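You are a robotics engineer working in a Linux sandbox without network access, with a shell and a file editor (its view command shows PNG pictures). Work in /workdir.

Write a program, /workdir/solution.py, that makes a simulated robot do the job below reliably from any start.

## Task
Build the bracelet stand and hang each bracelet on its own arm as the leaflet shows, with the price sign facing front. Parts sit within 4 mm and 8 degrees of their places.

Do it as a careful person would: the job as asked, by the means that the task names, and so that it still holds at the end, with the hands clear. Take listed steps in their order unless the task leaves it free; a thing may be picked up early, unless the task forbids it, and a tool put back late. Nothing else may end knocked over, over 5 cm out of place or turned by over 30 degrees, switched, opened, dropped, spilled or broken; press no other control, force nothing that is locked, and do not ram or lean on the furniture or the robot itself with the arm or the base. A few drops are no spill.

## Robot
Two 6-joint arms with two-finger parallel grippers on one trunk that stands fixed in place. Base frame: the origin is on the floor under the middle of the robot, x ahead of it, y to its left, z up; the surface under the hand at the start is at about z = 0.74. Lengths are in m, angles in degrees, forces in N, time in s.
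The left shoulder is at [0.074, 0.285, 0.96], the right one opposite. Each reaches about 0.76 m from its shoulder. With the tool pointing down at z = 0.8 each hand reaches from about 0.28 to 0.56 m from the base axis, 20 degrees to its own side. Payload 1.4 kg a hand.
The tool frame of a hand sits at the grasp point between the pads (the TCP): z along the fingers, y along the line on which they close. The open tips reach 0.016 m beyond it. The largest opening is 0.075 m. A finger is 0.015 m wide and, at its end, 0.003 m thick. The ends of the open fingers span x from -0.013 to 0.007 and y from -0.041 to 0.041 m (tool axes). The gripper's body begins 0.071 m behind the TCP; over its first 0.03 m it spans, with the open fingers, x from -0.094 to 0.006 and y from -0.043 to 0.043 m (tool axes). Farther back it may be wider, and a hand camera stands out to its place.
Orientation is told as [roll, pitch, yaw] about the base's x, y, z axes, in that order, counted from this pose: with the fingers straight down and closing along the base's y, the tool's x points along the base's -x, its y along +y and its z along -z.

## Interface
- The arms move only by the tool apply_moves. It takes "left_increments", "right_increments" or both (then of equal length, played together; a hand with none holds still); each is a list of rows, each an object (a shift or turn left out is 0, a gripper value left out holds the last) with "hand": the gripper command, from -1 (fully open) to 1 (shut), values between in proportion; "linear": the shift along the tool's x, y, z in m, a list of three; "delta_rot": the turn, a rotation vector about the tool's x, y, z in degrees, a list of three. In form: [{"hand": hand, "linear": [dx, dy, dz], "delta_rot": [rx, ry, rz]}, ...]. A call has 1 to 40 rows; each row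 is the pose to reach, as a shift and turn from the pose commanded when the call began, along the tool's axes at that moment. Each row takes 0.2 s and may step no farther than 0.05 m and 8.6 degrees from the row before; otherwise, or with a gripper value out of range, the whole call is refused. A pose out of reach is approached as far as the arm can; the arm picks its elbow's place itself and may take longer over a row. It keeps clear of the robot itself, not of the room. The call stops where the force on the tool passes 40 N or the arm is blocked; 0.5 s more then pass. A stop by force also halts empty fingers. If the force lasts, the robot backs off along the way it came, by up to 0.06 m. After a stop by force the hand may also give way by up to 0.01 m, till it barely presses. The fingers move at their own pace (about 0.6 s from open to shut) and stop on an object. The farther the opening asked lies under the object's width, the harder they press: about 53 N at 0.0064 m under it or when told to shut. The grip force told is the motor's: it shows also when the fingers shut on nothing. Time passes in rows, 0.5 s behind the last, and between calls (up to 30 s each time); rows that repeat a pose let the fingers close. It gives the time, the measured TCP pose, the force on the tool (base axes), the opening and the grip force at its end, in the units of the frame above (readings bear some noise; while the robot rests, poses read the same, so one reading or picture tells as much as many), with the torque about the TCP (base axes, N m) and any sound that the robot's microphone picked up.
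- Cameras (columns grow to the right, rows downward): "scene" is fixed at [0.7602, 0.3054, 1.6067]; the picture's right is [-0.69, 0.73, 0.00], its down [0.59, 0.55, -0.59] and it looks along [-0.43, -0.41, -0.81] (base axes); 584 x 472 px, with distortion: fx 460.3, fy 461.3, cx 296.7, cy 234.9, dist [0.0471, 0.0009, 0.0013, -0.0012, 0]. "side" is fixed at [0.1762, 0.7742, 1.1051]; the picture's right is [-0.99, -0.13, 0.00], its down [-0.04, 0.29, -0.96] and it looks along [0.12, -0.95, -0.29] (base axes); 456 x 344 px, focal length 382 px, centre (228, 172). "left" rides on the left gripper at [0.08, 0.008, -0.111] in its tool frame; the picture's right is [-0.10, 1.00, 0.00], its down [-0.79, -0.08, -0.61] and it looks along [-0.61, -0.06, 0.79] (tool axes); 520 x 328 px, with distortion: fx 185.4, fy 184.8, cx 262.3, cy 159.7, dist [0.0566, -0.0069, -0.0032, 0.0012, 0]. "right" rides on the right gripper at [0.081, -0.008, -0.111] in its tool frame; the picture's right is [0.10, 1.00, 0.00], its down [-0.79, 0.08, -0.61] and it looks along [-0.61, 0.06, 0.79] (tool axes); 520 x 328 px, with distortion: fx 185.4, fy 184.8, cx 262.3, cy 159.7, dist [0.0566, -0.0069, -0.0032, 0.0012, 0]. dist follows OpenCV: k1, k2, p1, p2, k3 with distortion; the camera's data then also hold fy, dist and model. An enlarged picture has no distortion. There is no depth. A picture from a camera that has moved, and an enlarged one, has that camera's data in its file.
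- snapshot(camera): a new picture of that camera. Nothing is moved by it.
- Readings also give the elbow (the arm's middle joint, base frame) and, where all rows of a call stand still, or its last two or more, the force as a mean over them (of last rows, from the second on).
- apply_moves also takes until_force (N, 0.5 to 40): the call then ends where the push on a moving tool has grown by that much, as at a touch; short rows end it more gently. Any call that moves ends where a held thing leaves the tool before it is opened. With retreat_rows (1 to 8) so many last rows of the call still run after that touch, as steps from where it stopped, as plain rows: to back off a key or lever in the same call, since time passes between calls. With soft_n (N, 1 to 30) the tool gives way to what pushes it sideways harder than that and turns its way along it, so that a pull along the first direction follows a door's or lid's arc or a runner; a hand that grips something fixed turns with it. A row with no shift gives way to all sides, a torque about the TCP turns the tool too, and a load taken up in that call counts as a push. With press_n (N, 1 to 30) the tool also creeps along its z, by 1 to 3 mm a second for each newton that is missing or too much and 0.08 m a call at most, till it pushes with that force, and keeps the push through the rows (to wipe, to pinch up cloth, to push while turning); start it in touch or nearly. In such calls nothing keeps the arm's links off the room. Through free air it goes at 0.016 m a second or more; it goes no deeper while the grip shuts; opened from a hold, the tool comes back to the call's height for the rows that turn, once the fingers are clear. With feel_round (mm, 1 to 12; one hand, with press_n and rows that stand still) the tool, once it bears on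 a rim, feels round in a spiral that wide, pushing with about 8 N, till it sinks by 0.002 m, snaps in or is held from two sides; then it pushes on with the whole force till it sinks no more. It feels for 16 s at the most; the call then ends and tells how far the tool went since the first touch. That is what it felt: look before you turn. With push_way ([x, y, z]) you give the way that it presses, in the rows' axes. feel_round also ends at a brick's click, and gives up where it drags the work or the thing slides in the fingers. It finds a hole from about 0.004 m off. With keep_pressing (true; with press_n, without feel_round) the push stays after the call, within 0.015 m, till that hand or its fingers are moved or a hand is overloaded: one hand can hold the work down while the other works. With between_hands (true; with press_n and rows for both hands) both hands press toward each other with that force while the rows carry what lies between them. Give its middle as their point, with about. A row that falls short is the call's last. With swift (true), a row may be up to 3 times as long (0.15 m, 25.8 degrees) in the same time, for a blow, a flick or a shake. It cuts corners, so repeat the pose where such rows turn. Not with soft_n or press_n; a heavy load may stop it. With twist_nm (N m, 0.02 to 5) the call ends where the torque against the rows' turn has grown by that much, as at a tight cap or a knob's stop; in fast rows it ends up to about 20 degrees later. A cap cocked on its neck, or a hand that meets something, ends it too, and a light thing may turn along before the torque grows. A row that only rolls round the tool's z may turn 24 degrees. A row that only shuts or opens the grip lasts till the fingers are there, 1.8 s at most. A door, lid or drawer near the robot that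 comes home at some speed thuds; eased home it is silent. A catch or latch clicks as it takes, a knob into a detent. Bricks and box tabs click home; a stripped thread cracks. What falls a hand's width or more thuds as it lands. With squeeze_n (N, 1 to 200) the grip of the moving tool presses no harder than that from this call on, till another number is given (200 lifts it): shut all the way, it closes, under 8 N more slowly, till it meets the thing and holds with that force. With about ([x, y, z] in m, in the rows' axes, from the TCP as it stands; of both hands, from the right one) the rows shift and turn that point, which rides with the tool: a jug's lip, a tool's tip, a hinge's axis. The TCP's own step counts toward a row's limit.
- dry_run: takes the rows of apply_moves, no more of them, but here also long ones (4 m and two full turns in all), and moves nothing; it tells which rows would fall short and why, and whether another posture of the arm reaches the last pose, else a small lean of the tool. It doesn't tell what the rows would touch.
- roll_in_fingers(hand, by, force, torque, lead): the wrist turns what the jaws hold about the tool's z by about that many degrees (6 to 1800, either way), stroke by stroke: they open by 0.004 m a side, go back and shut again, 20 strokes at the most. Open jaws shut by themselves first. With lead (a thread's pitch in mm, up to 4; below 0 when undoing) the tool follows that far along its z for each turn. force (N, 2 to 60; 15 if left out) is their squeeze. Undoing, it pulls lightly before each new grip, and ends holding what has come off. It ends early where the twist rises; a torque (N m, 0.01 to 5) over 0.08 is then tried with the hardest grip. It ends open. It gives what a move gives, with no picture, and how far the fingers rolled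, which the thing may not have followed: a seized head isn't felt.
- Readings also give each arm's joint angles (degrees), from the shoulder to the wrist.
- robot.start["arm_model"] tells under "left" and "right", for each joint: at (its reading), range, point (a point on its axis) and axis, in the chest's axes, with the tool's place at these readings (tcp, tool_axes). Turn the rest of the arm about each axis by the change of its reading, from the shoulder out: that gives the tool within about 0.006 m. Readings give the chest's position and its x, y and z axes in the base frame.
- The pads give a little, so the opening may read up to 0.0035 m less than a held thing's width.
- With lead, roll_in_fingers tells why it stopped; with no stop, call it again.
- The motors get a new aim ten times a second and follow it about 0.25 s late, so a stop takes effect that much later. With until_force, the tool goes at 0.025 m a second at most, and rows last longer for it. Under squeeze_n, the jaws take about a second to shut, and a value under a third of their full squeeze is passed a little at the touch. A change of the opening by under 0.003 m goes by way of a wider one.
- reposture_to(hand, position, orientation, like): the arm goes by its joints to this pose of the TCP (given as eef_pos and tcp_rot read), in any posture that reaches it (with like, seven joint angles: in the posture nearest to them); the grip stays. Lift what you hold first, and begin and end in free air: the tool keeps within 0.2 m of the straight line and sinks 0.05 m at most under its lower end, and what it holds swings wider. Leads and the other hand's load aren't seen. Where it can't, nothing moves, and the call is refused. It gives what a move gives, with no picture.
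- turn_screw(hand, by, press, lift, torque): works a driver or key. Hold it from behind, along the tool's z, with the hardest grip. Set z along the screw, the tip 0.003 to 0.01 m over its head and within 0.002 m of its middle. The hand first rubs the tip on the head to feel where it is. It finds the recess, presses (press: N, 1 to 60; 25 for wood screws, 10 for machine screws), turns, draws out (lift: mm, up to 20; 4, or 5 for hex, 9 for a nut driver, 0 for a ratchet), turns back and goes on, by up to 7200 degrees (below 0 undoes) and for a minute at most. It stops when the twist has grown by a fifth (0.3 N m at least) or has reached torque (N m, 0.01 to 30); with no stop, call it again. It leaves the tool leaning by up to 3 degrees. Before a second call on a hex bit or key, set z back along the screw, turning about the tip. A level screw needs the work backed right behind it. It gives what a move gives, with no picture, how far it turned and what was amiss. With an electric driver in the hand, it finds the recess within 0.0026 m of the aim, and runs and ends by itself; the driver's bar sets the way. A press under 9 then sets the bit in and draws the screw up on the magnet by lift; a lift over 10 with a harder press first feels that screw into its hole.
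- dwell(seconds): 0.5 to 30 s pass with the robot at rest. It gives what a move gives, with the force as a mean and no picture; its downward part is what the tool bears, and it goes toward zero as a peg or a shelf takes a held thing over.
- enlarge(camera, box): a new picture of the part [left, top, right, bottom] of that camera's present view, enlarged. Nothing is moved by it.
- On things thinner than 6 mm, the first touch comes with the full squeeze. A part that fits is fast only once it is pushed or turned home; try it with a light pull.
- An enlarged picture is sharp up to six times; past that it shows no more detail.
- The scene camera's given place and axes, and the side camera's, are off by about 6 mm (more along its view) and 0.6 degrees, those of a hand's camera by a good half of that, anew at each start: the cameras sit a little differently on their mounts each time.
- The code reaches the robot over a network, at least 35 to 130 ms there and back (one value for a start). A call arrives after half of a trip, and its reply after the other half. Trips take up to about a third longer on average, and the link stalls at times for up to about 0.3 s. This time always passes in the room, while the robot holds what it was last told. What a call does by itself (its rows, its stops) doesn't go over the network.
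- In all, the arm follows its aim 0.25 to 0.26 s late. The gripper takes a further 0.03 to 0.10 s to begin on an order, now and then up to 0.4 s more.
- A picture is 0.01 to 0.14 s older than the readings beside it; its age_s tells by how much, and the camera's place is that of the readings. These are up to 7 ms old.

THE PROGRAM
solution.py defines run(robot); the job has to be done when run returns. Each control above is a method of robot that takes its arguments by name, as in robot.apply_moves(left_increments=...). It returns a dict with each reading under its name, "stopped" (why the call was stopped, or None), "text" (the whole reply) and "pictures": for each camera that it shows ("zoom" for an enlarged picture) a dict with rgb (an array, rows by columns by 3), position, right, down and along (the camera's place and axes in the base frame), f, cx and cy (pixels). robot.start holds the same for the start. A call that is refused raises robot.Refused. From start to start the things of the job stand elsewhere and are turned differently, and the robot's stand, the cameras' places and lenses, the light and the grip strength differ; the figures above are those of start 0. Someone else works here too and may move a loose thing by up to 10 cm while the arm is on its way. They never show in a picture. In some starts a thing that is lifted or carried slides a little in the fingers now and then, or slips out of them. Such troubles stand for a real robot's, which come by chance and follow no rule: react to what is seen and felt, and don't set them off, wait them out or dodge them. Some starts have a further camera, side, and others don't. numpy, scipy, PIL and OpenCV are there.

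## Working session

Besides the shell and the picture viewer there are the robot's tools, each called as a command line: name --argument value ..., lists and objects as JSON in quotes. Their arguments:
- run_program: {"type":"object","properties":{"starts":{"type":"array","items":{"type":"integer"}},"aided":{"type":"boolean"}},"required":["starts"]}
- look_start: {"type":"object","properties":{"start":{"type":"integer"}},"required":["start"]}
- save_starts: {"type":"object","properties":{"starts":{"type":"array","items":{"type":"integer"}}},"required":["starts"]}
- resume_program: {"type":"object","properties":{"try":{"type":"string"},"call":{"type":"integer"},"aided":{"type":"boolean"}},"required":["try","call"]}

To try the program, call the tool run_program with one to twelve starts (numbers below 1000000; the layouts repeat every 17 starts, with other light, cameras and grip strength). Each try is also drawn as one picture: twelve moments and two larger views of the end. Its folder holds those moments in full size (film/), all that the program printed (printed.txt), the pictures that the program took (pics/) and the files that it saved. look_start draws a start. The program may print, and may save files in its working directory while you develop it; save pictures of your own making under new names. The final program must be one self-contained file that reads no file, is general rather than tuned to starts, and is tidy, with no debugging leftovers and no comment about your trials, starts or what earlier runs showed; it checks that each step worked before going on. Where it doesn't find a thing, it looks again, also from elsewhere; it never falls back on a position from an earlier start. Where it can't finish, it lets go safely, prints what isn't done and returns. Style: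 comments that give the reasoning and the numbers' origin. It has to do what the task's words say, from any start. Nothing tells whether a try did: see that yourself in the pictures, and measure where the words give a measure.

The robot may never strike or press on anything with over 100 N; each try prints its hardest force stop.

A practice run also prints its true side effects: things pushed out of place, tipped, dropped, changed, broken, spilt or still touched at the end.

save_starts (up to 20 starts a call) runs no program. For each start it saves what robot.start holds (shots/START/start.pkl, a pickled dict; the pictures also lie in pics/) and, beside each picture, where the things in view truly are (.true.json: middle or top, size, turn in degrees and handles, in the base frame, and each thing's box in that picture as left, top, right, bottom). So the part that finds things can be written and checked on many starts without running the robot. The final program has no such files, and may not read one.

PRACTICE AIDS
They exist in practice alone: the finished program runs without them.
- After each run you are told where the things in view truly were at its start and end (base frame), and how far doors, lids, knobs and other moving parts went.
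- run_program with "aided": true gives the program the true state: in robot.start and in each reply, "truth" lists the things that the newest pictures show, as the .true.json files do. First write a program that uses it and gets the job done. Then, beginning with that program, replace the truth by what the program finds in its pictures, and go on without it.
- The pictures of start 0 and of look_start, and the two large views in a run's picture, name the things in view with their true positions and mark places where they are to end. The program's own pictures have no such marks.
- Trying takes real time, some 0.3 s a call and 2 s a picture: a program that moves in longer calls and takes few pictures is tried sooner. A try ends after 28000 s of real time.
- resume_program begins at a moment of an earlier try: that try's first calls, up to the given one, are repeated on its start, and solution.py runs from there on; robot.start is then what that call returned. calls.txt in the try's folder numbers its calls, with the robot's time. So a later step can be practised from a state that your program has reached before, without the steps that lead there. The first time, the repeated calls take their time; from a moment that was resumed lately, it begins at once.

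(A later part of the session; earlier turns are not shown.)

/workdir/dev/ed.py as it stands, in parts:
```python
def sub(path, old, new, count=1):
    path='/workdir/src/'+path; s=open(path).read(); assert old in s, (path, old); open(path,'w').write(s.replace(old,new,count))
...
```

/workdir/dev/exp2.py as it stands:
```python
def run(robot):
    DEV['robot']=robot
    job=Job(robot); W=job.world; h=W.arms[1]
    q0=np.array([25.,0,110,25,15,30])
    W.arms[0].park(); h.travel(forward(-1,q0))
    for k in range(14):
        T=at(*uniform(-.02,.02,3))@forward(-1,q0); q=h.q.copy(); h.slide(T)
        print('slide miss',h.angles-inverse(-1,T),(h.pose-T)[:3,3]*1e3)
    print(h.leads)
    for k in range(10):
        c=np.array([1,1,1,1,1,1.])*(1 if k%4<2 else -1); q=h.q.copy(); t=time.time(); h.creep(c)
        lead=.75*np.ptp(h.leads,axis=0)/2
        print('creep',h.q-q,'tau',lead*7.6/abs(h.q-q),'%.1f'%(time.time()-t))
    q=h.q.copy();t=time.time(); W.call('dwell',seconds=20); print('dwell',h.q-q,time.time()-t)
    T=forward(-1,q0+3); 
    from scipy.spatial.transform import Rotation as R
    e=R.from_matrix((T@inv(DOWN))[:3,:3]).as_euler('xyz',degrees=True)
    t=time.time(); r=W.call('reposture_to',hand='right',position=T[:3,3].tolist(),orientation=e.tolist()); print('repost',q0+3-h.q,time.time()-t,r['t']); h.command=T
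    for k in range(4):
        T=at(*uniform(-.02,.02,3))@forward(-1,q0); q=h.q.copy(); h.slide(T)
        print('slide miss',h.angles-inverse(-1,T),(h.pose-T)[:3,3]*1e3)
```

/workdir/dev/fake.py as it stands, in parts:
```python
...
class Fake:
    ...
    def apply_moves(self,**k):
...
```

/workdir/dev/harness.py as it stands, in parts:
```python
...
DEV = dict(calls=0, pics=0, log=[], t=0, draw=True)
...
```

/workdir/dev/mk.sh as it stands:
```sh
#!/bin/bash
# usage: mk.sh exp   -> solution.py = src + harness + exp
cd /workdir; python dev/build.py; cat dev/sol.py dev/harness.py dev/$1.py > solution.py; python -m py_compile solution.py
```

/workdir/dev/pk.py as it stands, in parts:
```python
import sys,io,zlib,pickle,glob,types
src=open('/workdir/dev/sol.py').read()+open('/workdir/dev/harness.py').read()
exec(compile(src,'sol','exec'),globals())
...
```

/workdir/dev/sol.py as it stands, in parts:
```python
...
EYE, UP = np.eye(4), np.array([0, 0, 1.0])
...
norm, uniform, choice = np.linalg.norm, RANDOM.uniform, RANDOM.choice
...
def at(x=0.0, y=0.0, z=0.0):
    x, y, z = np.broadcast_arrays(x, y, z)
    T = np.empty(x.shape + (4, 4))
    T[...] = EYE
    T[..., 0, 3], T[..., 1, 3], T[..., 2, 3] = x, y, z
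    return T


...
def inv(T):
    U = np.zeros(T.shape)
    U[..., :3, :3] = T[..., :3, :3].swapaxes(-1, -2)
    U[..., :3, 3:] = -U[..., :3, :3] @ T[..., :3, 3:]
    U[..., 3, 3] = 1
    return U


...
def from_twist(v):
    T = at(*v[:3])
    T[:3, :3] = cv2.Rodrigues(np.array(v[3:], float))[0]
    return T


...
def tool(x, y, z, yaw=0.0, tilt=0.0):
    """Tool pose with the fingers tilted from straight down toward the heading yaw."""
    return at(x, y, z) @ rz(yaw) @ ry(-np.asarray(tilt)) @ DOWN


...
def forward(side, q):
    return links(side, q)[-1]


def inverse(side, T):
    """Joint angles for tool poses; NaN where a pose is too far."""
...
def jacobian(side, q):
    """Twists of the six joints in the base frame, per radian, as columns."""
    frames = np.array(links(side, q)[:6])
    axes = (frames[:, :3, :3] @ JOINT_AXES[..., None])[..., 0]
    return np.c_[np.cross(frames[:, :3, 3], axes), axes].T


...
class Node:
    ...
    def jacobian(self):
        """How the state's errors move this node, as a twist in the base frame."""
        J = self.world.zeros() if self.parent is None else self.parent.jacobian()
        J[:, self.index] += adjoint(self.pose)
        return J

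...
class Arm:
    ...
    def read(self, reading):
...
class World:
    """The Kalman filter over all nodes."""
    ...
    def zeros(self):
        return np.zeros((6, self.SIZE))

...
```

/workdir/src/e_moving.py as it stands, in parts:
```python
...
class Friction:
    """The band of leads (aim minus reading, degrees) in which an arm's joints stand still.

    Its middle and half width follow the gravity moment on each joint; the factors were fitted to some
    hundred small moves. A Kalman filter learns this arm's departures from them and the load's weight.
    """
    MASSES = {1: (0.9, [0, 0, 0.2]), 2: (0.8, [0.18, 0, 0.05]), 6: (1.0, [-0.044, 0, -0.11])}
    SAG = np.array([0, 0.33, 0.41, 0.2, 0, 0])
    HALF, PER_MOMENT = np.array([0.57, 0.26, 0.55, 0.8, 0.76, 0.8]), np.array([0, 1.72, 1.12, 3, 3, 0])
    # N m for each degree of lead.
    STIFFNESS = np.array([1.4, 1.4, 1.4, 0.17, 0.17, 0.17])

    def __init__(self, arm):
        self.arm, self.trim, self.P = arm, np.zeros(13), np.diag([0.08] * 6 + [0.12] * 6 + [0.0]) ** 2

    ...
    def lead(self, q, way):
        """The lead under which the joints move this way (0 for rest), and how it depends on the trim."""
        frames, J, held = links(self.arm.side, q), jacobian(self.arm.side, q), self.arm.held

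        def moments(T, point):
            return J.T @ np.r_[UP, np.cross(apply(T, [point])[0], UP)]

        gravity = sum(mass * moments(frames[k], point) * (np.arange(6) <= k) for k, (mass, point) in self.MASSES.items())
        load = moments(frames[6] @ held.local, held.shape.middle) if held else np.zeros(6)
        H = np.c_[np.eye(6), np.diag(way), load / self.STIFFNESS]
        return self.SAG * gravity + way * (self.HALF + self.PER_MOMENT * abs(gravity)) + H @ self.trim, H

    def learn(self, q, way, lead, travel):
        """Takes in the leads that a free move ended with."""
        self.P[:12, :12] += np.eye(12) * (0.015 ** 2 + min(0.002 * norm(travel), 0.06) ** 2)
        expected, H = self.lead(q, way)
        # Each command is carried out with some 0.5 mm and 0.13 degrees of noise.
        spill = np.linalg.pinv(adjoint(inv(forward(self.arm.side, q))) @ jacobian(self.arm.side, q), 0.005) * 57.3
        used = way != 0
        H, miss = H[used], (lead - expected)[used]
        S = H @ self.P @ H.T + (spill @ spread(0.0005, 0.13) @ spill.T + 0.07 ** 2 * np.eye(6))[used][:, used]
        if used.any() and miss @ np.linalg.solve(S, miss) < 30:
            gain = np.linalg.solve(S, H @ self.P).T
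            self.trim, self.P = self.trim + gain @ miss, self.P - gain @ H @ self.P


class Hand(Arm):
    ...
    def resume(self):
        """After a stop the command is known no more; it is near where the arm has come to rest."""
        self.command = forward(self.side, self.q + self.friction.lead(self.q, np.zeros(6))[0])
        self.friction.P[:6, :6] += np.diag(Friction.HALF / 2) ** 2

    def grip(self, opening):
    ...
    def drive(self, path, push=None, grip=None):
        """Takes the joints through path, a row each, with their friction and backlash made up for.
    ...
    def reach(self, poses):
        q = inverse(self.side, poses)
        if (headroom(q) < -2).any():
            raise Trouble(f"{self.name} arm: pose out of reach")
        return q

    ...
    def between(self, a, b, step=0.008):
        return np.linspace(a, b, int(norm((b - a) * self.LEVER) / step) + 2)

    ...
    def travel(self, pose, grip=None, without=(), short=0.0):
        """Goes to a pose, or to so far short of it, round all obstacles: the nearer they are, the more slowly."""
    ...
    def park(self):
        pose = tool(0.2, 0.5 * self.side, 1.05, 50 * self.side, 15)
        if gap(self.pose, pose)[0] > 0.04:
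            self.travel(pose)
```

```bash
cd /workdir && grep -n -B3 -A6 reposture dev/exp2.py | head -50; grep -l -i "reposture" runs/*/printed.txt runs/*/calls.txt | head; cat src/c_world.py
```

```text
15-    T=forward(-1,q0+3); 
16-    from scipy.spatial.transform import Rotation as R
17-    e=R.from_matrix((T@inv(DOWN))[:3,:3]).as_euler('xyz',degrees=True)
18:    t=time.time(); r=W.call('reposture_to',hand='right',position=T[:3,3].tolist(),orientation=e.tolist()); print('repost',q0+3-h.q,time.time()-t,r['t']); h.command=T
19-    for k in range(4):
20-        T=at(*uniform(-.02,.02,3))@forward(-1,q0); q=h.q.copy(); h.slide(T)
21-        print('slide miss',h.angles-inverse(-1,T),(h.pose-T)[:3,3]*1e3)
runs/003_start2/printed.txt
runs/017_start4/calls.txt


# ------------------------------------------------------------------------------------ what is where

class Node:
    """A pose that the filter estimates, relative to a parent node or to the robot's base."""

    def __init__(self, world, local, covariance, parent=None):
        self.world, self.local, self.parent = world, local, parent
        self.index = world.enter(self, covariance)

    @property
    def pose(self):
        return self.local if self.parent is None else self.parent.pose @ self.local

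    def jacobian(self):
        """How the state's errors move this node, as a twist in the base frame."""
        J = self.world.zeros() if self.parent is None else self.parent.jacobian()
        J[:, self.index] += adjoint(self.pose)
        return J

    def correct(self, step):
        self.local = self.local @ from_twist(step[self.index])

    def loosen(self, covariance):
        self.world.P[self.index, self.index] += covariance

    def attach(self, parent):
        """Lets the node ride on another parent from now on, keeping all that is known of its pose."""
        pose, J = self.pose, self.jacobian()
        if parent is not None:
            J -= parent.jacobian()
        self.world.replace(self.index, adjoint(inv(pose)) @ J)
        self.parent, self.local = parent, pose if parent is None else inv(parent.pose) @ pose

    def reframe(self, turn):
        """Counts the pose in a frame so turned, which a symmetric shape allows."""
        J = self.world.zeros()
        J[:, self.index] = adjoint(inv(turn))
        self.world.replace(self.index, J)
        self.local = self.local @ turn

    def put(self, local, covariance, parent=None):
        """Forgets the pose and starts anew from this one."""
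        self.world.replace(self.index, self.world.zeros())
        self.parent, self.local = parent, local
        self.loosen(covariance)

    def relative(self, other):
        """Jacobian of this node's pose against another's, in this node's axes."""
        return adjoint(inv(self.pose)) @ (self.jacobian() - other.jacobian())


class Body(Node):
    """A thing of the scene. give is the covariance of the shift that a nudge or a slip might cause."""
    # A body whose place is not known is kept far overhead, out of sight and out of the way.
    NOWHERE = at(z=10)

    def __init__(self, world, kind, local=NOWHERE):
        super().__init__(world, local, spread(0, 0))
        self.kind, self.shape, self.give = kind, SHAPES[kind], spread(0, 0)
        world.bodies.append(self)

    @property
    def lost(self):
        return self.pose[2, 3] > 5

    @property
    def bears(self):
        return any(b.parent is self for b in self.world.bodies)

    @property
    def root(self):
        return self.parent.root if isinstance(self.parent, Body) else self

    def reframe(self, turn):
        super().reframe(turn)
        self.give = adjoint(inv(turn)) @ self.give @ adjoint(inv(turn)).T

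    def put(self, local, covariance, parent=None):
        super().put(local, covariance, parent)
        self.give = covariance


class Fingertip:
    """A finger as a thing to be seen: matching it ties the hand's camera to the pads."""
    shape, kind = SHAPES["fingertip"], "fingertip"

    def __init__(self, arm, sign):
        self.arm, self.sign = arm, sign

    @property
    def pose(self):
        return self.arm.pose @ np.diag([1.0, self.sign, 1, 1]) @ at(y=self.arm.opening / 2)

    def relative(self, other):
        mirror = np.diag([1.0, self.sign, 1, self.sign, 1, self.sign])
        frame = self.arm.pose @ at(y=self.sign * self.arm.opening / 2)
        return mirror @ adjoint(inv(frame)) @ (self.arm.jacobian() - other.jacobian())


class Arm:
    """An arm as the filter sees it: true joint = reading + constant bias + wander - slack."""
    # In degrees, from pictures of a fixed thing in many postures: two standard deviations, how far a motor
    # can turn before its link follows, and how much of that slack is left after a move.
    BIAS = np.array([0.7, 1.3, 1.0, 2.0, 1.5, 2.5])
    WANDER = np.array([0.2, 0.25, 0.25, 0.35, 0.3, 0.25])
    FREE_PLAY = np.array([0.16, 0.06, 0.08, 0.1, 0.16, 0.16])
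    BACKLASH = np.array([0.09, 0, 0, 0, 0.055, 0.07])

    def __init__(self, world, name, reading):
        self.world, self.name, self.side = world, name, SIDES[name]
        self.bias, self.wander, self.slack = np.zeros((3, 6))
        self.index = world.enter(self, np.diag(np.radians(np.r_[self.BIAS, self.WANDER]) ** 2))
        self.wander_index = slice(self.index.start + 6, self.index.stop)
        self.q = self.seen_q = inverse(self.side, self.read_pose(reading))
        self.read(reading)
        self.held = None

    def read_pose(self, reading):
        roll, pitch, yaw = reading[self.name + "_tcp_rot"]
        return at(*reading[self.name + "_eef_pos"]) @ rz(yaw) @ ry(pitch) @ rx(roll) @ DOWN

    def read(self, reading):
        q = inverse(self.side, self.read_pose(reading))
        if not np.isnan(q).any():
            self.slack, self.q = np.clip(self.slack + q - self.q, -self.FREE_PLAY, self.FREE_PLAY), q
        self.opening = reading[self.name + "_grip_width"]
        self.grip_force = reading[self.name + "_grip_force"]
        self.wrench = np.r_[reading[self.name + "_wrist_force"], reading[self.name + "_moment"]]
        self.pose = forward(self.side, self.angles)

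    def age(self):
        """Forgets as much of the wander as the arm's travel since the last picture warrants."""
        keep = np.exp(-0.5 * (norm(self.q - self.seen_q) / 30) ** 2)
        fresh = self.WANDER ** 2 * (1 - keep ** 2) + np.minimum(abs(self.q - self.seen_q) / 3, 0.04) ** 2
        P, i = self.world.P, self.wander_index
        P[i] *= keep
        P[:, i] *= keep
        P[i, i] += np.diag(fresh + 0.004 ** 2) * np.radians(1) ** 2
        self.wander, self.seen_q = self.wander * keep, self.q
        self.pose = forward(self.side, self.angles)

    def loosen(self, share):
        self.world.P[self.wander_index, self.wander_index] += np.diag(np.radians(self.WANDER) ** 2) * share

    def jacobian(self):
        J = self.world.zeros()
        J[:, self.index] = np.tile(jacobian(self.side, self.angles), 2)
        return J

    def correct(self, step):
        step = np.degrees(step[self.index])
        self.bias, self.wander = self.bias + step[:6], self.wander + step[6:]
        self.pose = forward(self.side, self.angles)

    @property
    def angles(self):
        return self.q + self.bias + self.wander - self.slack

    def balls(self):
        return arm_balls(self.side, self.angles, self.opening)


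def camera_pose(picture):
    T = at(*picture["position"])
    u, _, v = np.linalg.svd(np.array([picture["right"], picture["down"], picture["along"]]).T)
    T[:3, :3] = u @ v
    return T


class World:
    """The Kalman filter over all nodes."""
    SIZE = 480

    def __init__(self, robot):
        self.robot, start = robot, robot.start
        self.P, self.owners = np.zeros((self.SIZE, self.SIZE)), [None] * self.SIZE
        self.bodies, self.views = [], []
        self.arms = [Hand(self, name, start) for name in SIDES]
        self.cameras, self.lenses = {}, start["pictures"]
        # The mounts' errors are those that the robot's description gives, largest along the view.
        for name, arm in zip((*SIDES, "scene"), (*self.arms, None)):
            picture = start["pictures"][name]
            self.cameras[name] = (
                Node(self, camera_pose(picture), spread([0.006, 0.006, 0.012], 0.6)) if arm is None else
                Node(self, inv(arm.read_pose(start)) @ camera_pose(picture), spread([0.003, 0.003, 0.005], 0.4), arm))

    def call(self, control, **arguments):
        try:
            reply = getattr(self.robot, control)(**arguments)
        except self.robot.Refused as refusal:
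            raise Trouble(f"{control} was refused: {refusal}") from refusal
        for arm in self.arms:
            if arm.name + "_eef_pos" in reply:
                arm.read(reply)
        return reply

    def zeros(self):
        return np.zeros((6, self.SIZE))

    def enter(self, owner, covariance):
        n = len(covariance)
        first = next(i for i in range(0, self.SIZE, 6) if not any(self.owners[i:i + n]))
        index = slice(first, first + n)
        self.owners[index] = [owner] * n
        self.P[index, index] = covariance
        return index

    def remove(self, node):
        for body in self.bodies:
            if body.parent is node:
                body.attach(node.parent)
        for group in (self.bodies, self.views):
            if node in group:
                group.remove(node)
        self.replace(node.index, self.zeros())
        self.owners[node.index] = [None] * 6

    def replace(self, index, J):
        """Makes the errors at index equal to J times the present errors."""
        rows = J @ self.P
        self.P[index], self.P[:, index] = rows, rows.T
        self.P[index, index] = rows @ J.T

    def update(self, A, S, solution, H):
        """Takes in a fit of the quantities A @ state, which had the prior S and gained the information H."""
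        PA = self.P @ A.T
        step = PA @ np.linalg.solve(S, solution)
        self.P -= PA @ np.linalg.solve(np.eye(len(S)) + H @ S, H) @ PA.T
        self.P = (self.P + self.P.T) / 2
        for owner in dict.fromkeys(self.owners):
            if owner is not None:
                owner.correct(step)

    def constrain(self, node, other, local, covariance):
        """Takes in that a node has about this pose in the frame of another."""
        A = node.relative(other)
        S, H = A @ self.P @ A.T + 1e-14 * np.eye(6), np.linalg.inv(covariance)
        miss = to_twist(inv(node.pose) @ other.pose @ local)
        self.update(A, S, S @ np.linalg.solve(S + covariance, miss), H)

    def snapshot(self):
        return self.P.copy(), [(owner, dict(vars(owner))) for owner in dict.fromkeys(self.owners) if owner]

    def restore(self, snapshot):
        self.P = snapshot[0].copy()
        for owner, state in snapshot[1]:
            vars(owner).update(state)

    def doubt(self, node, other):
        """Covariance of a node's pose against another's."""
        A = node.relative(other)
        return A @ self.P @ A.T


# ------------------------------------------------------------------------------------------ pictures

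class View(Node):
    """An undistorted picture. Taken off its camera, it stays in the filter and serves for things found later."""

    def __init__(self, world, name, picture):
        for arm in world.arms:
            arm.age()
        camera = world.cameras[name]
        super().__init__(world, EYE, spread(0.0001, 0.015), camera)
        self.name, self.matched = name, {}
        self.rgb, self.f = np.ascontiguousarray(picture["rgb"]), picture["f"]
        self.centre = np.array([picture["cx"], picture["cy"]])
        self.size = np.array(self.rgb.shape[1::-1])
        # The arms as they stood, in the camera's frame; another arm's place is known less well.
        to_camera, self.blinds, balls = inv(self.pose), [], []
        for arm in world.arms:
            own = camera.parent is arm
            self.blinds += [(SHAPES["finger"], to_camera @ Fingertip(arm, sign).pose, 0.0012 if own else 0.003)
                            for sign in (1, -1)] + [(SHAPES["palm"], to_camera @ arm.pose, 0.003)]
            if not own:
                balls.append(np.c_[apply(to_camera, arm.balls()), RADII][:PALM.start + 7])
        self.blinds.append((SHAPES["trunk"], to_camera, 0.006))
        self.balls = np.vstack(balls)
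        world.views.append(self)

    def pixels(self, points):
        return points[..., :2] / np.maximum(points[..., 2:], 1e-3) * self.f + self.centre

    def shows(self, points, things, robot=True):
        """Whether points in the camera's frame are in the picture, with no (shape, pose, grow) before them."""
        u = self.pixels(points)
        index = np.flatnonzero((points[:, 2] > 0.02) & (u > 3).all(1) & (u < self.size - 4).all(1))
        if robot:
            index = index[~behind_balls(points[index], np.zeros(3), self.balls[:, :3], self.balls[:, 3])]
        for shape, T, grow in things + self.blinds * robot:
            back = inv(T)
            index = index[~shape.hides(apply(back, points[index]), back[:3, 3], grow)]
        shown = np.zeros(len(points), bool)
        shown[index] = True
        return shown

    def trace(self, shape, T, things, robot=True):
        """Points 4 pixels apart on a shape's visible edges: in its frame, in the picture, and their normals."""
        edges = shape.outline(inv(T)[:3, 3])
        seen = apply(T, edges)
        depths = np.maximum(seen[:, :2, 2], 0.03).prod(1)
        lengths = norm(np.cross(seen[:, 0], seen[:, 1]), axis=1) / depths * self.f / 4
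        ends = np.cumsum(lengths)
        marks = np.arange(0.5, ends[-1])
        i = np.searchsorted(ends, marks)
        points = edges[i, 1] + ((ends[i] - marks) / lengths[i])[:, None] * (edges[i, 0] - edges[i, 1])
        shown = self.shows(apply(T, points), things + [(shape, T, -2e-4)], robot)
        points, i = points[shown], i[shown]
        u = self.pixels(apply(T, points))
        along = self.pixels(apply(T, points + 1e-3 * (edges[i, 1] - edges[i, 0]))) - u
        normals = along[:, ::-1] * [-1, 1] / (norm(along, axis=1)[:, None] + 1e-12)
        outward = (normals * (u - self.pixels(seen[i, 2]))).sum(1, keepdims=True) > 0
        return points, u, np.where(outward, normals, -normals)

    def edges_near(self, u, normals, reach, dark):
        """Offsets and weights of the five strongest edges along each normal; if dark, only out of black."""
        steps = np.arange(-reach - 2, reach + 2.1, 0.5)
        across = u[:, None] + steps[:, None] * normals[:, None]
        along = (normals[:, ::-1] * [-1, 1])[:, None]
        profile = sum(cv2.remap(self.rgb, (across + k * along).astype(np.float32), None, cv2.INTER_LINEAR,
                                borderMode=cv2.BORDER_REPLICATE).astype(np.float32) for k in (-1.3, 0, 1.3))
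        profile = np.log(profile / 3 + 20)
        slope = 2 * gaussian_filter1d(profile, 1.4, axis=1, order=1, mode="nearest")
        g = norm(slope, axis=2)
        if dark:
            g *= (slope.sum(2) > 0) & (np.roll(profile[..., 0], 6, 1) < np.log(125))
        peaks = np.where((g[:, 1:-1] > g[:, :-2]) & (g[:, 1:-1] >= g[:, 2:]), g[:, 1:-1], 0)
        rows, i = np.arange(len(g))[:, None], np.argsort(-peaks, 1)[:, :5]
        a, b, c = g[rows, i], g[rows, i + 1], g[rows, i + 2]
        strength = peaks[rows, i] ** 2
        # Wood grain and noise stay under some 5 % a pixel.
        return steps[i + 1] + 0.25 * np.clip((a - c) / (a - 2 * b + c - 1e-9), -2, 2), strength / (strength + 0.06 ** 2)

    @cached_property
    def clear(self):
        """Mask of the pixels that the robot leaves free, and the table's points under every third pixel."""
        u = np.stack(np.meshgrid(*[np.arange(1, n, 3) for n in self.size]), -1)
        rays = np.c_[(u.reshape(-1, 2) - self.centre) / self.f, np.ones(u.size // 2)]
        points = rays * np.clip((TABLE - self.pose[2, 3]) / np.minimum(rays @ self.pose[2, :3], -1e-3), 0, 2)[:, None]
        return self.shows(points, []).reshape(u.shape[:2]), apply(self.pose, points).reshape(*u.shape[:2], 3)

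    @cached_property
    def paints(self):
        """For each paint, how likely each pixel shows it (0 to 255)."""
        free, ground = self.clear
        levels = np.log(cv2.GaussianBlur(self.rgb, (0, 0), 0.6).astype(np.float32) + 8)
        # Most of the work area is bare table, whose colour tells the exposure and the cast.
        work = free & (abs(ground[..., 0] - 0.5) < 0.19) & (abs(ground[..., 1] + 0.05) < 0.6)
        sample = levels[1::3, 1::3][work if work.sum() > 50 else free]
        redness = sample[:, 0] - sample[:, 1]
        yellow = (redness < 0.33) & (sample[:, 1] - sample[:, 2] > 0.17) & (sample[:, 1] > np.median(sample[:, 1]) - 0.1)
        levels -= np.median(sample[yellow] if yellow.sum() > 20 else sample, 0)
        light, red, blue = levels.mean(2), levels[..., 0] - levels[..., 1], levels[..., 2] - levels[..., 1]
        odds = {}
        for paint, l, r, b, r_slope, b_slope, *sigmas in PAINTS:
            sl, sr, sb = (1.25 * x + 0.006 for x in sigmas)
            d = light - l
            far = (d / sl) ** 2 + ((red - r - r_slope * d) / sr) ** 2 + ((blue - b - b_slope * d) / sb) ** 2
            odds[paint] = odds.get(paint, 0) + (1 + far / 5) ** -4 / (sl * sr * sb)
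        total = sum(odds.values()) + 0.3
        return {paint: (255 * p / total).astype(np.uint8) for paint, p in odds.items()}

    def covers(self, body):
        """Mask of the pixels that a body covers, a little widened."""
        mask = np.zeros(self.rgb.shape[:2], np.uint8)
        for piece in (p for solid in body.shape.solids for p in solid.pieces):
            corners = apply(inv(self.pose) @ body.pose, piece)
            if corners[:, 2].min() > 0.02:
                cv2.fillConvexPoly(mask, cv2.convexHull(self.pixels(corners).round().astype(np.int32)), 1)
        return cv2.dilate(mask, np.ones((5, 5), np.uint8)) > 0


# Colours against the table's, as logarithms, measured under many lights: brightness, red over green,
# blue over green, how the last two change with brightness, and the three standard deviations.
PAINTS = [("table", 0.00, 0.00, 0.00, -0.12, 0.20, 0.11, 0.02, 0.04),
          ("wood", -0.84, 0.30, -0.22, -0.18, 0.34, 0.32, 0.04, 0.07),
          ("wood", -0.38, 0.23, -0.05, -0.18, 0.35, 0.17, 0.03, 0.05),
          ("linen", 0.12, -0.08, 0.20, -0.14, 0.19, 0.18, 0.02, 0.03),
          ("tray", -0.44, 0.11, -0.03, -0.17, 0.29, 0.28, 0.03, 0.07),
          ("dark", -0.72, 0.09, 0.14, -0.17, 0.40, 0.25, 0.03, 0.06),
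          ("pink", -0.30, 0.32, 0.38, -0.16, 0.21, 0.28, 0.06, 0.11),
          ("orange", -0.65, 0.33, -0.59, -0.16, 0.52, 0.32, 0.05, 0.21),
          ("green", -0.73, -0.59, -0.26, -0.03, 0.34, 0.27, 0.20, 0.07),
          ("blue", -0.73, -0.30, 0.94, -0.16, -0.04, 0.30, 0.12, 0.16),
          ("red", -0.87, 0.78, 0.09, -0.39, 0.31, 0.34, 0.19, 0.12),
          ("black", -1.25, 0.01, 0.17, -0.14, 0.14, 0.40, 0.07, 0.15)]


class Match:
    """Fits the poses of some bodies to the edges in one view, within what the filter allows.

    Each body has seven unknowns: its twist against the camera, and by how many pixels its outline is
    too wide. The last keeps blur and rounded corners from being read as a change of distance.
    support is the share of each outline that lies on an edge, length its number of points. weakest is
    that share among the points that tell of one motion, for the worst motion: a post that has slid along
    itself still has most of its outline on edges, but not its ends.
    """

    def __init__(self, view, bodies, tries=1, enough=0.85):
        world = view.world
        self.view, self.bodies = view, bodies
        to_camera = inv(view.pose)
        self.poses = [to_camera @ b.pose for b in bodies]
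        self.others = [(b.shape, to_camera @ b.pose, 0.0015) for b in world.bodies if b not in bodies]
        self.A = np.vstack([np.vstack([b.relative(view), np.zeros(world.SIZE)]) for b in bodies])
        # No shape is true to better than some 0.1 mm (a finger's slopes to some degrees), and no picture
        # to better than a part of a pixel.
        noise = []
        for body, T in zip(bodies, self.poses):
            pixel = norm(T[:3, 3]) / view.f
            shift = 1e-4 + 0.3 * pixel
            tilt = 0.04 if isinstance(body, Fingertip) else shift / body.shape.radius
            noise += [shift] * 3 + [tilt] * 3 + [0.3 + 1.2e-4 / pixel]
        self.S = self.A @ world.P @ self.A.T + np.diag(noise) ** 2
        self.prior = np.linalg.inv(self.S)
        best = None
        # A fit from afar may catch on the wrong edges, so a poor one is tried again from other guesses.
        for attempt in range(tries):
            self.x = np.linalg.cholesky(self.S) @ RANDOM.normal(size=len(self.S)) * (attempt > 0)
            self.support, self.weakest, self.length = np.zeros((3, len(bodies)))
            self.blur = 0
            for narrow in (0.5 if attempt else 1, 0.25, 0):
                self.sweep(narrow)
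            merit = self.score - 0.003 * self.x @ self.prior @ self.x
            if best is None or merit > best[0]:
                best = merit, self.x, self.H, self.support, self.weakest, self.length
            if best[0] > enough or self.blur < 1.5:
                break
        _, self.x, self.H, self.support, self.weakest, self.length = best

    @property
    def quality(self):
        return 0.6 * self.support + 0.4 * self.weakest

    @property
    def score(self):
        return self.quality @ self.length / (self.length.sum() + 4)

    def moved(self, k):
        return self.poses[k] @ from_twist(self.x[7 * k:7 * k + 6])

    def slopes(self, T, points, normals):
        """Pixels of the points, and how a twist and a widening move them along their normals."""
        c = apply(T, points)
        g = (np.c_[normals, -(normals * c[:, :2]).sum(1) / c[:, 2]] * self.view.f / c[:, 2:]) @ T[:3, :3]
        return self.view.pixels(c), np.c_[g, np.cross(points, g), np.ones(len(g))]

    def sweep(self, narrow):
        """Finds the edges near the present outlines and settles on them, from coarse to fine."""
        view, found = self.view, {}
        things = [(b.shape, self.moved(k), -2e-4) for k, b in enumerate(self.bodies)]
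        for k, body in enumerate(self.bodies):
            T, block, tip = things[k][1], slice(7 * k, 7 * k + 7), isinstance(body, Fingertip)
            points, u, normals = view.trace(body.shape, T, self.others + things[:k] + things[k + 1:], not tip)
            keep = points[:, 2] > -0.012 if tip else np.ones(len(points), bool)
            self.length[k], self.support[k], self.weakest[k] = keep.sum(), 0, 0
            if keep.sum() >= 8:
                points, u, normals = points[keep], u[keep], normals[keep]
                J = self.slopes(T, points, normals)[1]
                sigma = np.clip(narrow * np.sqrt(((J @ self.S[block, block]) * J).sum(1).mean()), 1.0, 14)
                found[k] = (points, u, normals, sigma, *view.edges_near(u, normals, int(2.5 * sigma) + 1, tip))
                self.blur = max(self.blur, sigma)
        for share in np.linspace(1, 0, 6):
            self.H, pull = 0 * self.S, np.zeros(len(self.S))
            for k, (points, u, normals, sigma, offsets, weights) in found.items():
                block, width = slice(7 * k, 7 * k + 7), max(0.7, 1.3 * sigma * 0.35 ** (1 - share))
                now, J = self.slopes(self.moved(k), points, normals)
                misses = offsets - (((now - u) * normals).sum(1) + self.x[7 * k + 6])[:, None]
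                w = weights * np.exp(-0.5 * (misses / width) ** 2)
                total = w.sum(1)
                trust = total / (total + 0.3)
                if not share:
                    self.rate(k, J[:, :6], trust > 0.35)
                # Neighbouring points err alike, so each counts as less sharp than it is.
                Jw = J.T * trust / (1.5 * width) ** 2
                self.H[block, block], pull[block] = Jw @ J, Jw @ ((w * misses).sum(1) / (total + 1e-9))
            self.x = self.x + np.linalg.solve(self.H + self.prior, pull - self.prior @ self.x)

    def rate(self, k, J, on):
        # Two points' worth of trust is given to every motion, so that one which barely shows doesn't count.
        scale = self.view.f / norm(apply(self.poses[k], [self.bodies[k].shape.middle]))
        floor = 2 * np.diag(np.repeat([scale, scale * self.bodies[k].shape.radius], 3) ** 2)
        self.support[k] = on.mean()
        self.weakest[k] = eigh(J[on].T @ J[on] + floor, J.T @ J + floor, eigvals_only=True)[0]

    def commit(self):
        self.view.world.update(self.A, self.S, self.x, self.H)
        self.view.matched = {**self.view.matched, **dict(zip(self.bodies, zip(self.support, self.weakest, self.length)))}
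```

```bash
cd /workdir && cp -r src src_031 && cat > /tmp/e.py <<'E'
import sys; sys.path.insert(0,'/workdir/dev')
from ed import *
f='e_moving.py'
sub(f,'''    hundred small moves. A Kalman filter learns this arm's departures from them and the load's weight.
''','''    hundred small moves. A Kalman filter learns this arm's departures from them (12 numbers), the load's
    weight, and the twist by which the robot's commanded pose differs from the one on record here.
''')
sub(f,'''np.zeros(13), np.diag([0.08] * 6 + [0.12] * 6 + [0.0]) ** 2''','''np.zeros(19), np.diag([0.08] * 6 + [0.12] * 6 + [0.0] * 7) ** 2''')
sub(f,'''load / self.STIFFNESS]''','''load / self.STIFFNESS, -57.3 * np.linalg.pinv(J, 0.002)]''')
sub(f,'''self.P - gain @ H @ self.P
''','''self.P - gain @ H @ self.P
            self.arm.command, self.trim[13:] = from_twist(self.trim[13:]) @ self.arm.command, 0
''')
sub(f,'''        self.friction.P[:6, :6] += np.diag(Friction.HALF / 2) ** 2
''','''        J = jacobian(self.side, self.q) * np.radians(Friction.HALF)
        self.friction.P[13:, 13:] += J @ J.T
''')
E
python /tmp/e.py; cat dev/ed.py; cat > dev/exp9.py <<'E'
def run(robot):
    DEV['robot']=robot
    W=World(robot); h=W.arms[1]; W.arms[0].park()
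    tot=[EYE]
    _l=Friction.learn
    def learn(self,*a):
        c=self.arm.command; _l(self,*a); tot[0]=self.arm.command@inv(c)@tot[0]
    Friction.learn=learn
    def moves(n):
        m=[]
        for k in range(n):
            T=tool(uniform(.3,.5),uniform(-.4,-.1),uniform(.98,1.05),uniform(-40,40),uniform(10,40))
            try: h.travel(T)
            except Trouble as e: print(e); continue
            T=at(*uniform(-.02,.02,3))@T; h.drive(h.between(h.angles,h.reach(T),.004)[1:]); m.append(norm((h.pose-T)[:3,3])*1e3)
        return np.array(m)
    print('warm',moves(6))
    for trial in range(6):
        rows=[dict(linear=[.004*k,.003*k,-.003*k],delta_rot=[0,.5*k,0]) for k in range(1,12)]
        r=robot.apply_moves(right_increments=rows,until_force=.5); h.read(r); print(r['stopped'])
        if not r['stopped']: h.command=h.command@from_twist(np.r_[rows[-1]['linear'],np.radians(rows[-1]['delta_rot'])]); continue
        h.resume(); sag=inverse(-1,h.command)-h.q; h.command=forward(-1,h.q)
        if trial%2:
            r=robot.reposture_to(hand='right',position=r['right_eef_pos'],orientation=r['right_tcp_rot']); q=h.q; h.read(r); print('repost',(h.q-q)*100,r['text'][-200:].split('\n')[-1])
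        C=h.command; tot[0]=EYE
        m=moves(6); print(trial,m,'joint offset x100',(inverse(-1,tot[0]@C)-inverse(-1,C))*100,'sag',sag*100)
E
bash dev/mk.sh exp9
```

```text
def sub(path, old, new, count=1):
    path='/workdir/src/'+path; s=open(path).read(); assert old in s, (path, old); open(path,'w').write(s.replace(old,new,count))
def between(path, a, b, new):
    path='/workdir/src/'+path; s=open(path).read(); i=s.index(a); j=s.index(b,i) if b else len(s); open(path,'w').write(s[:i]+new+s[j:])
```

run_program --starts '[41]' --aided true

```text
start 41: the program crashed; ended at 234 s after 59 calls; force stops 0; side effects: none; picture: runs/032_start41/film.png
truly, at the start (base frame, m): stand base middle [0.506, -0.15, 0.753], turned -96.0 degrees; short post middle [0.55, -0.567, 0.785], turned 143.0 degrees; linen bracelet bar middle [0.547, 0.079, 0.756], turned -74.0 degrees; medium post middle [0.644, -0.33, 0.818], turned -97.0 degrees; linen bracelet bar middle [0.342, 0.185, 0.756], turned 84.0 degrees; tall post middle [0.627, -0.469, 0.846], turned -97.0 degrees; linen bracelet bar middle [0.686, 0.097, 0.756], turned 71.0 degrees; red stone bracelet middle [0.455, -0.428, 0.786], turned -80.0 degrees; orange stone bracelet middle [0.427, 0.101, 0.786], turned -92.0 degrees; green stone bracelet middle [0.429, 0.156, 0.786], turned -92.0 degrees; black stone bracelet middle [0.436, -0.319, 0.786], turned -80.0 degrees; blue stone bracelet middle [0.445, -0.374, 0.786], turned -80.0 degrees; pink stone bracelet middle [0.425, 0.044, 0.786], turned -92.0 degrees; bracelet price sign middle [0.573, -0.351, 0.779], turned -97.0 degrees; ring cone middle [0.448, -0.498, 0.776], turned -129.0 degrees; bracelet holder middle [0.446,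 -0.375, 0.754], turned -80.0 degrees
truly, at the end (base frame, m): stand base middle [0.506, -0.15, 0.753], turned -96.0 degrees; short post middle [0.55, -0.567, 0.785], turned 143.0 degrees; linen bracelet bar middle [0.547, 0.079, 0.756], turned -74.0 degrees; medium post middle [0.644, -0.33, 0.818], turned -97.0 degrees; linen bracelet bar middle [0.342, 0.185, 0.756], turned 84.0 degrees; tall post middle [0.627, -0.469, 0.846], turned -97.0 degrees; linen bracelet bar middle [0.686, 0.097, 0.756], turned 71.0 degrees; red stone bracelet middle [0.455, -0.428, 0.786], turned -80.0 degrees; orange stone bracelet middle [0.427, 0.101, 0.786], turned -92.0 degrees; green stone bracelet middle [0.429, 0.156, 0.786], turned -92.0 degrees; black stone bracelet middle [0.436, -0.319, 0.786], turned -80.0 degrees; blue stone bracelet middle [0.445, -0.374, 0.786], turned -80.0 degrees; pink stone bracelet middle [0.425, 0.044, 0.786], turned -92.0 degrees; bracelet price sign middle [0.573, -0.351, 0.779], turned -97.0 degrees; ring cone middle [0.448, -0.498, 0.776], turned -129.0 degrees; bracelet holder middle [0.446, -0.375, 0.754], turned -80.0 degrees
warm [0.9 1.8 1.8 3.8 0.7 1.1]
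stopped in row 2 (right hand): the force on the tool changed by as much as was asked; the commanded pose now lies on the row's line, as far along as the tool got
  >> 25 dry_run ['every row is in reach']
0 [1.2 1.3 0.4 0.5 1.2 1. ] joint offset x100 [ -11.    55.6 -113.5   76.5    0.9    5.7] sag [ -0.1 -12.9 -27.7  -0.5   1.6  -7.5]
stopped in row 4 (right hand): the force on the tool changed by as much as was asked; the commanded pose now lies on the row's line, as far along as the tool got
repost [ 0.8 -2.1  2.6 -0.5  0.1  0.8] chest axes: [[1.0, 0.0, 0.0], [0.0, 1.0, 0.0], [0.0, 0.0, 1.0]]
  >> 27 dry_run ['every row is in reach']
1 [0.8 1.9 1.7 1.1 1.  0.8] joint offset x100 [  0.6  16.1 -13.   11.2  -9.6   0.9] sag [  9.1 -12.5 -11.3  -5.1   5.7   7.7]
stopped in row 2 (right hand): the force on the tool changed by as much as was asked; the commanded pose now lies on the row's line, as far along as the tool got
2 [2.5 0.9 2.2 0.8 0.9 1.5] joint offset x100 [-0.9  3.7 23.3 -4.5 10.8  8.5] sag [  3.  -17.2  -5.8  -9.1   0.7   4.2]
stopped in row 2 (right hand): the force on the tool changed by as much as was asked; the commanded pose now lies on the row's line, as far along as the tool got
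repost [0. 0. 0. 0. 0. 0.] chest axes: [[1.0, 0.0, 0.0], [0.0, 1.0, 0.0], [0.0, 0.0, 1.0]]
  >> 52 dry_run ['every row is in reach']
Traceback (most recent call last):
  File "solution.py", line 2581, in run
    m=moves(6); print(trial,m,'joint offset x100',(inverse(-1,tot[0]@C)-inverse(-1,C))*100,'sag',sag*100)
  File "solution.py", line 2570, in moves
    T=at(*uniform(-.02,.02,3))@T; h.drive(h.between(h.angles,h.reach(T),.004)[1:]); m.append(norm((h.pose-T)[:3,3])*1e3)
                                                             ~~~~~~~^^^
  File "solution.py", line 1367, in reach
    raise Trouble(f"{self.name} arm: pose out of reach")
<run_path>.Trouble: right arm: pose out of reach
```

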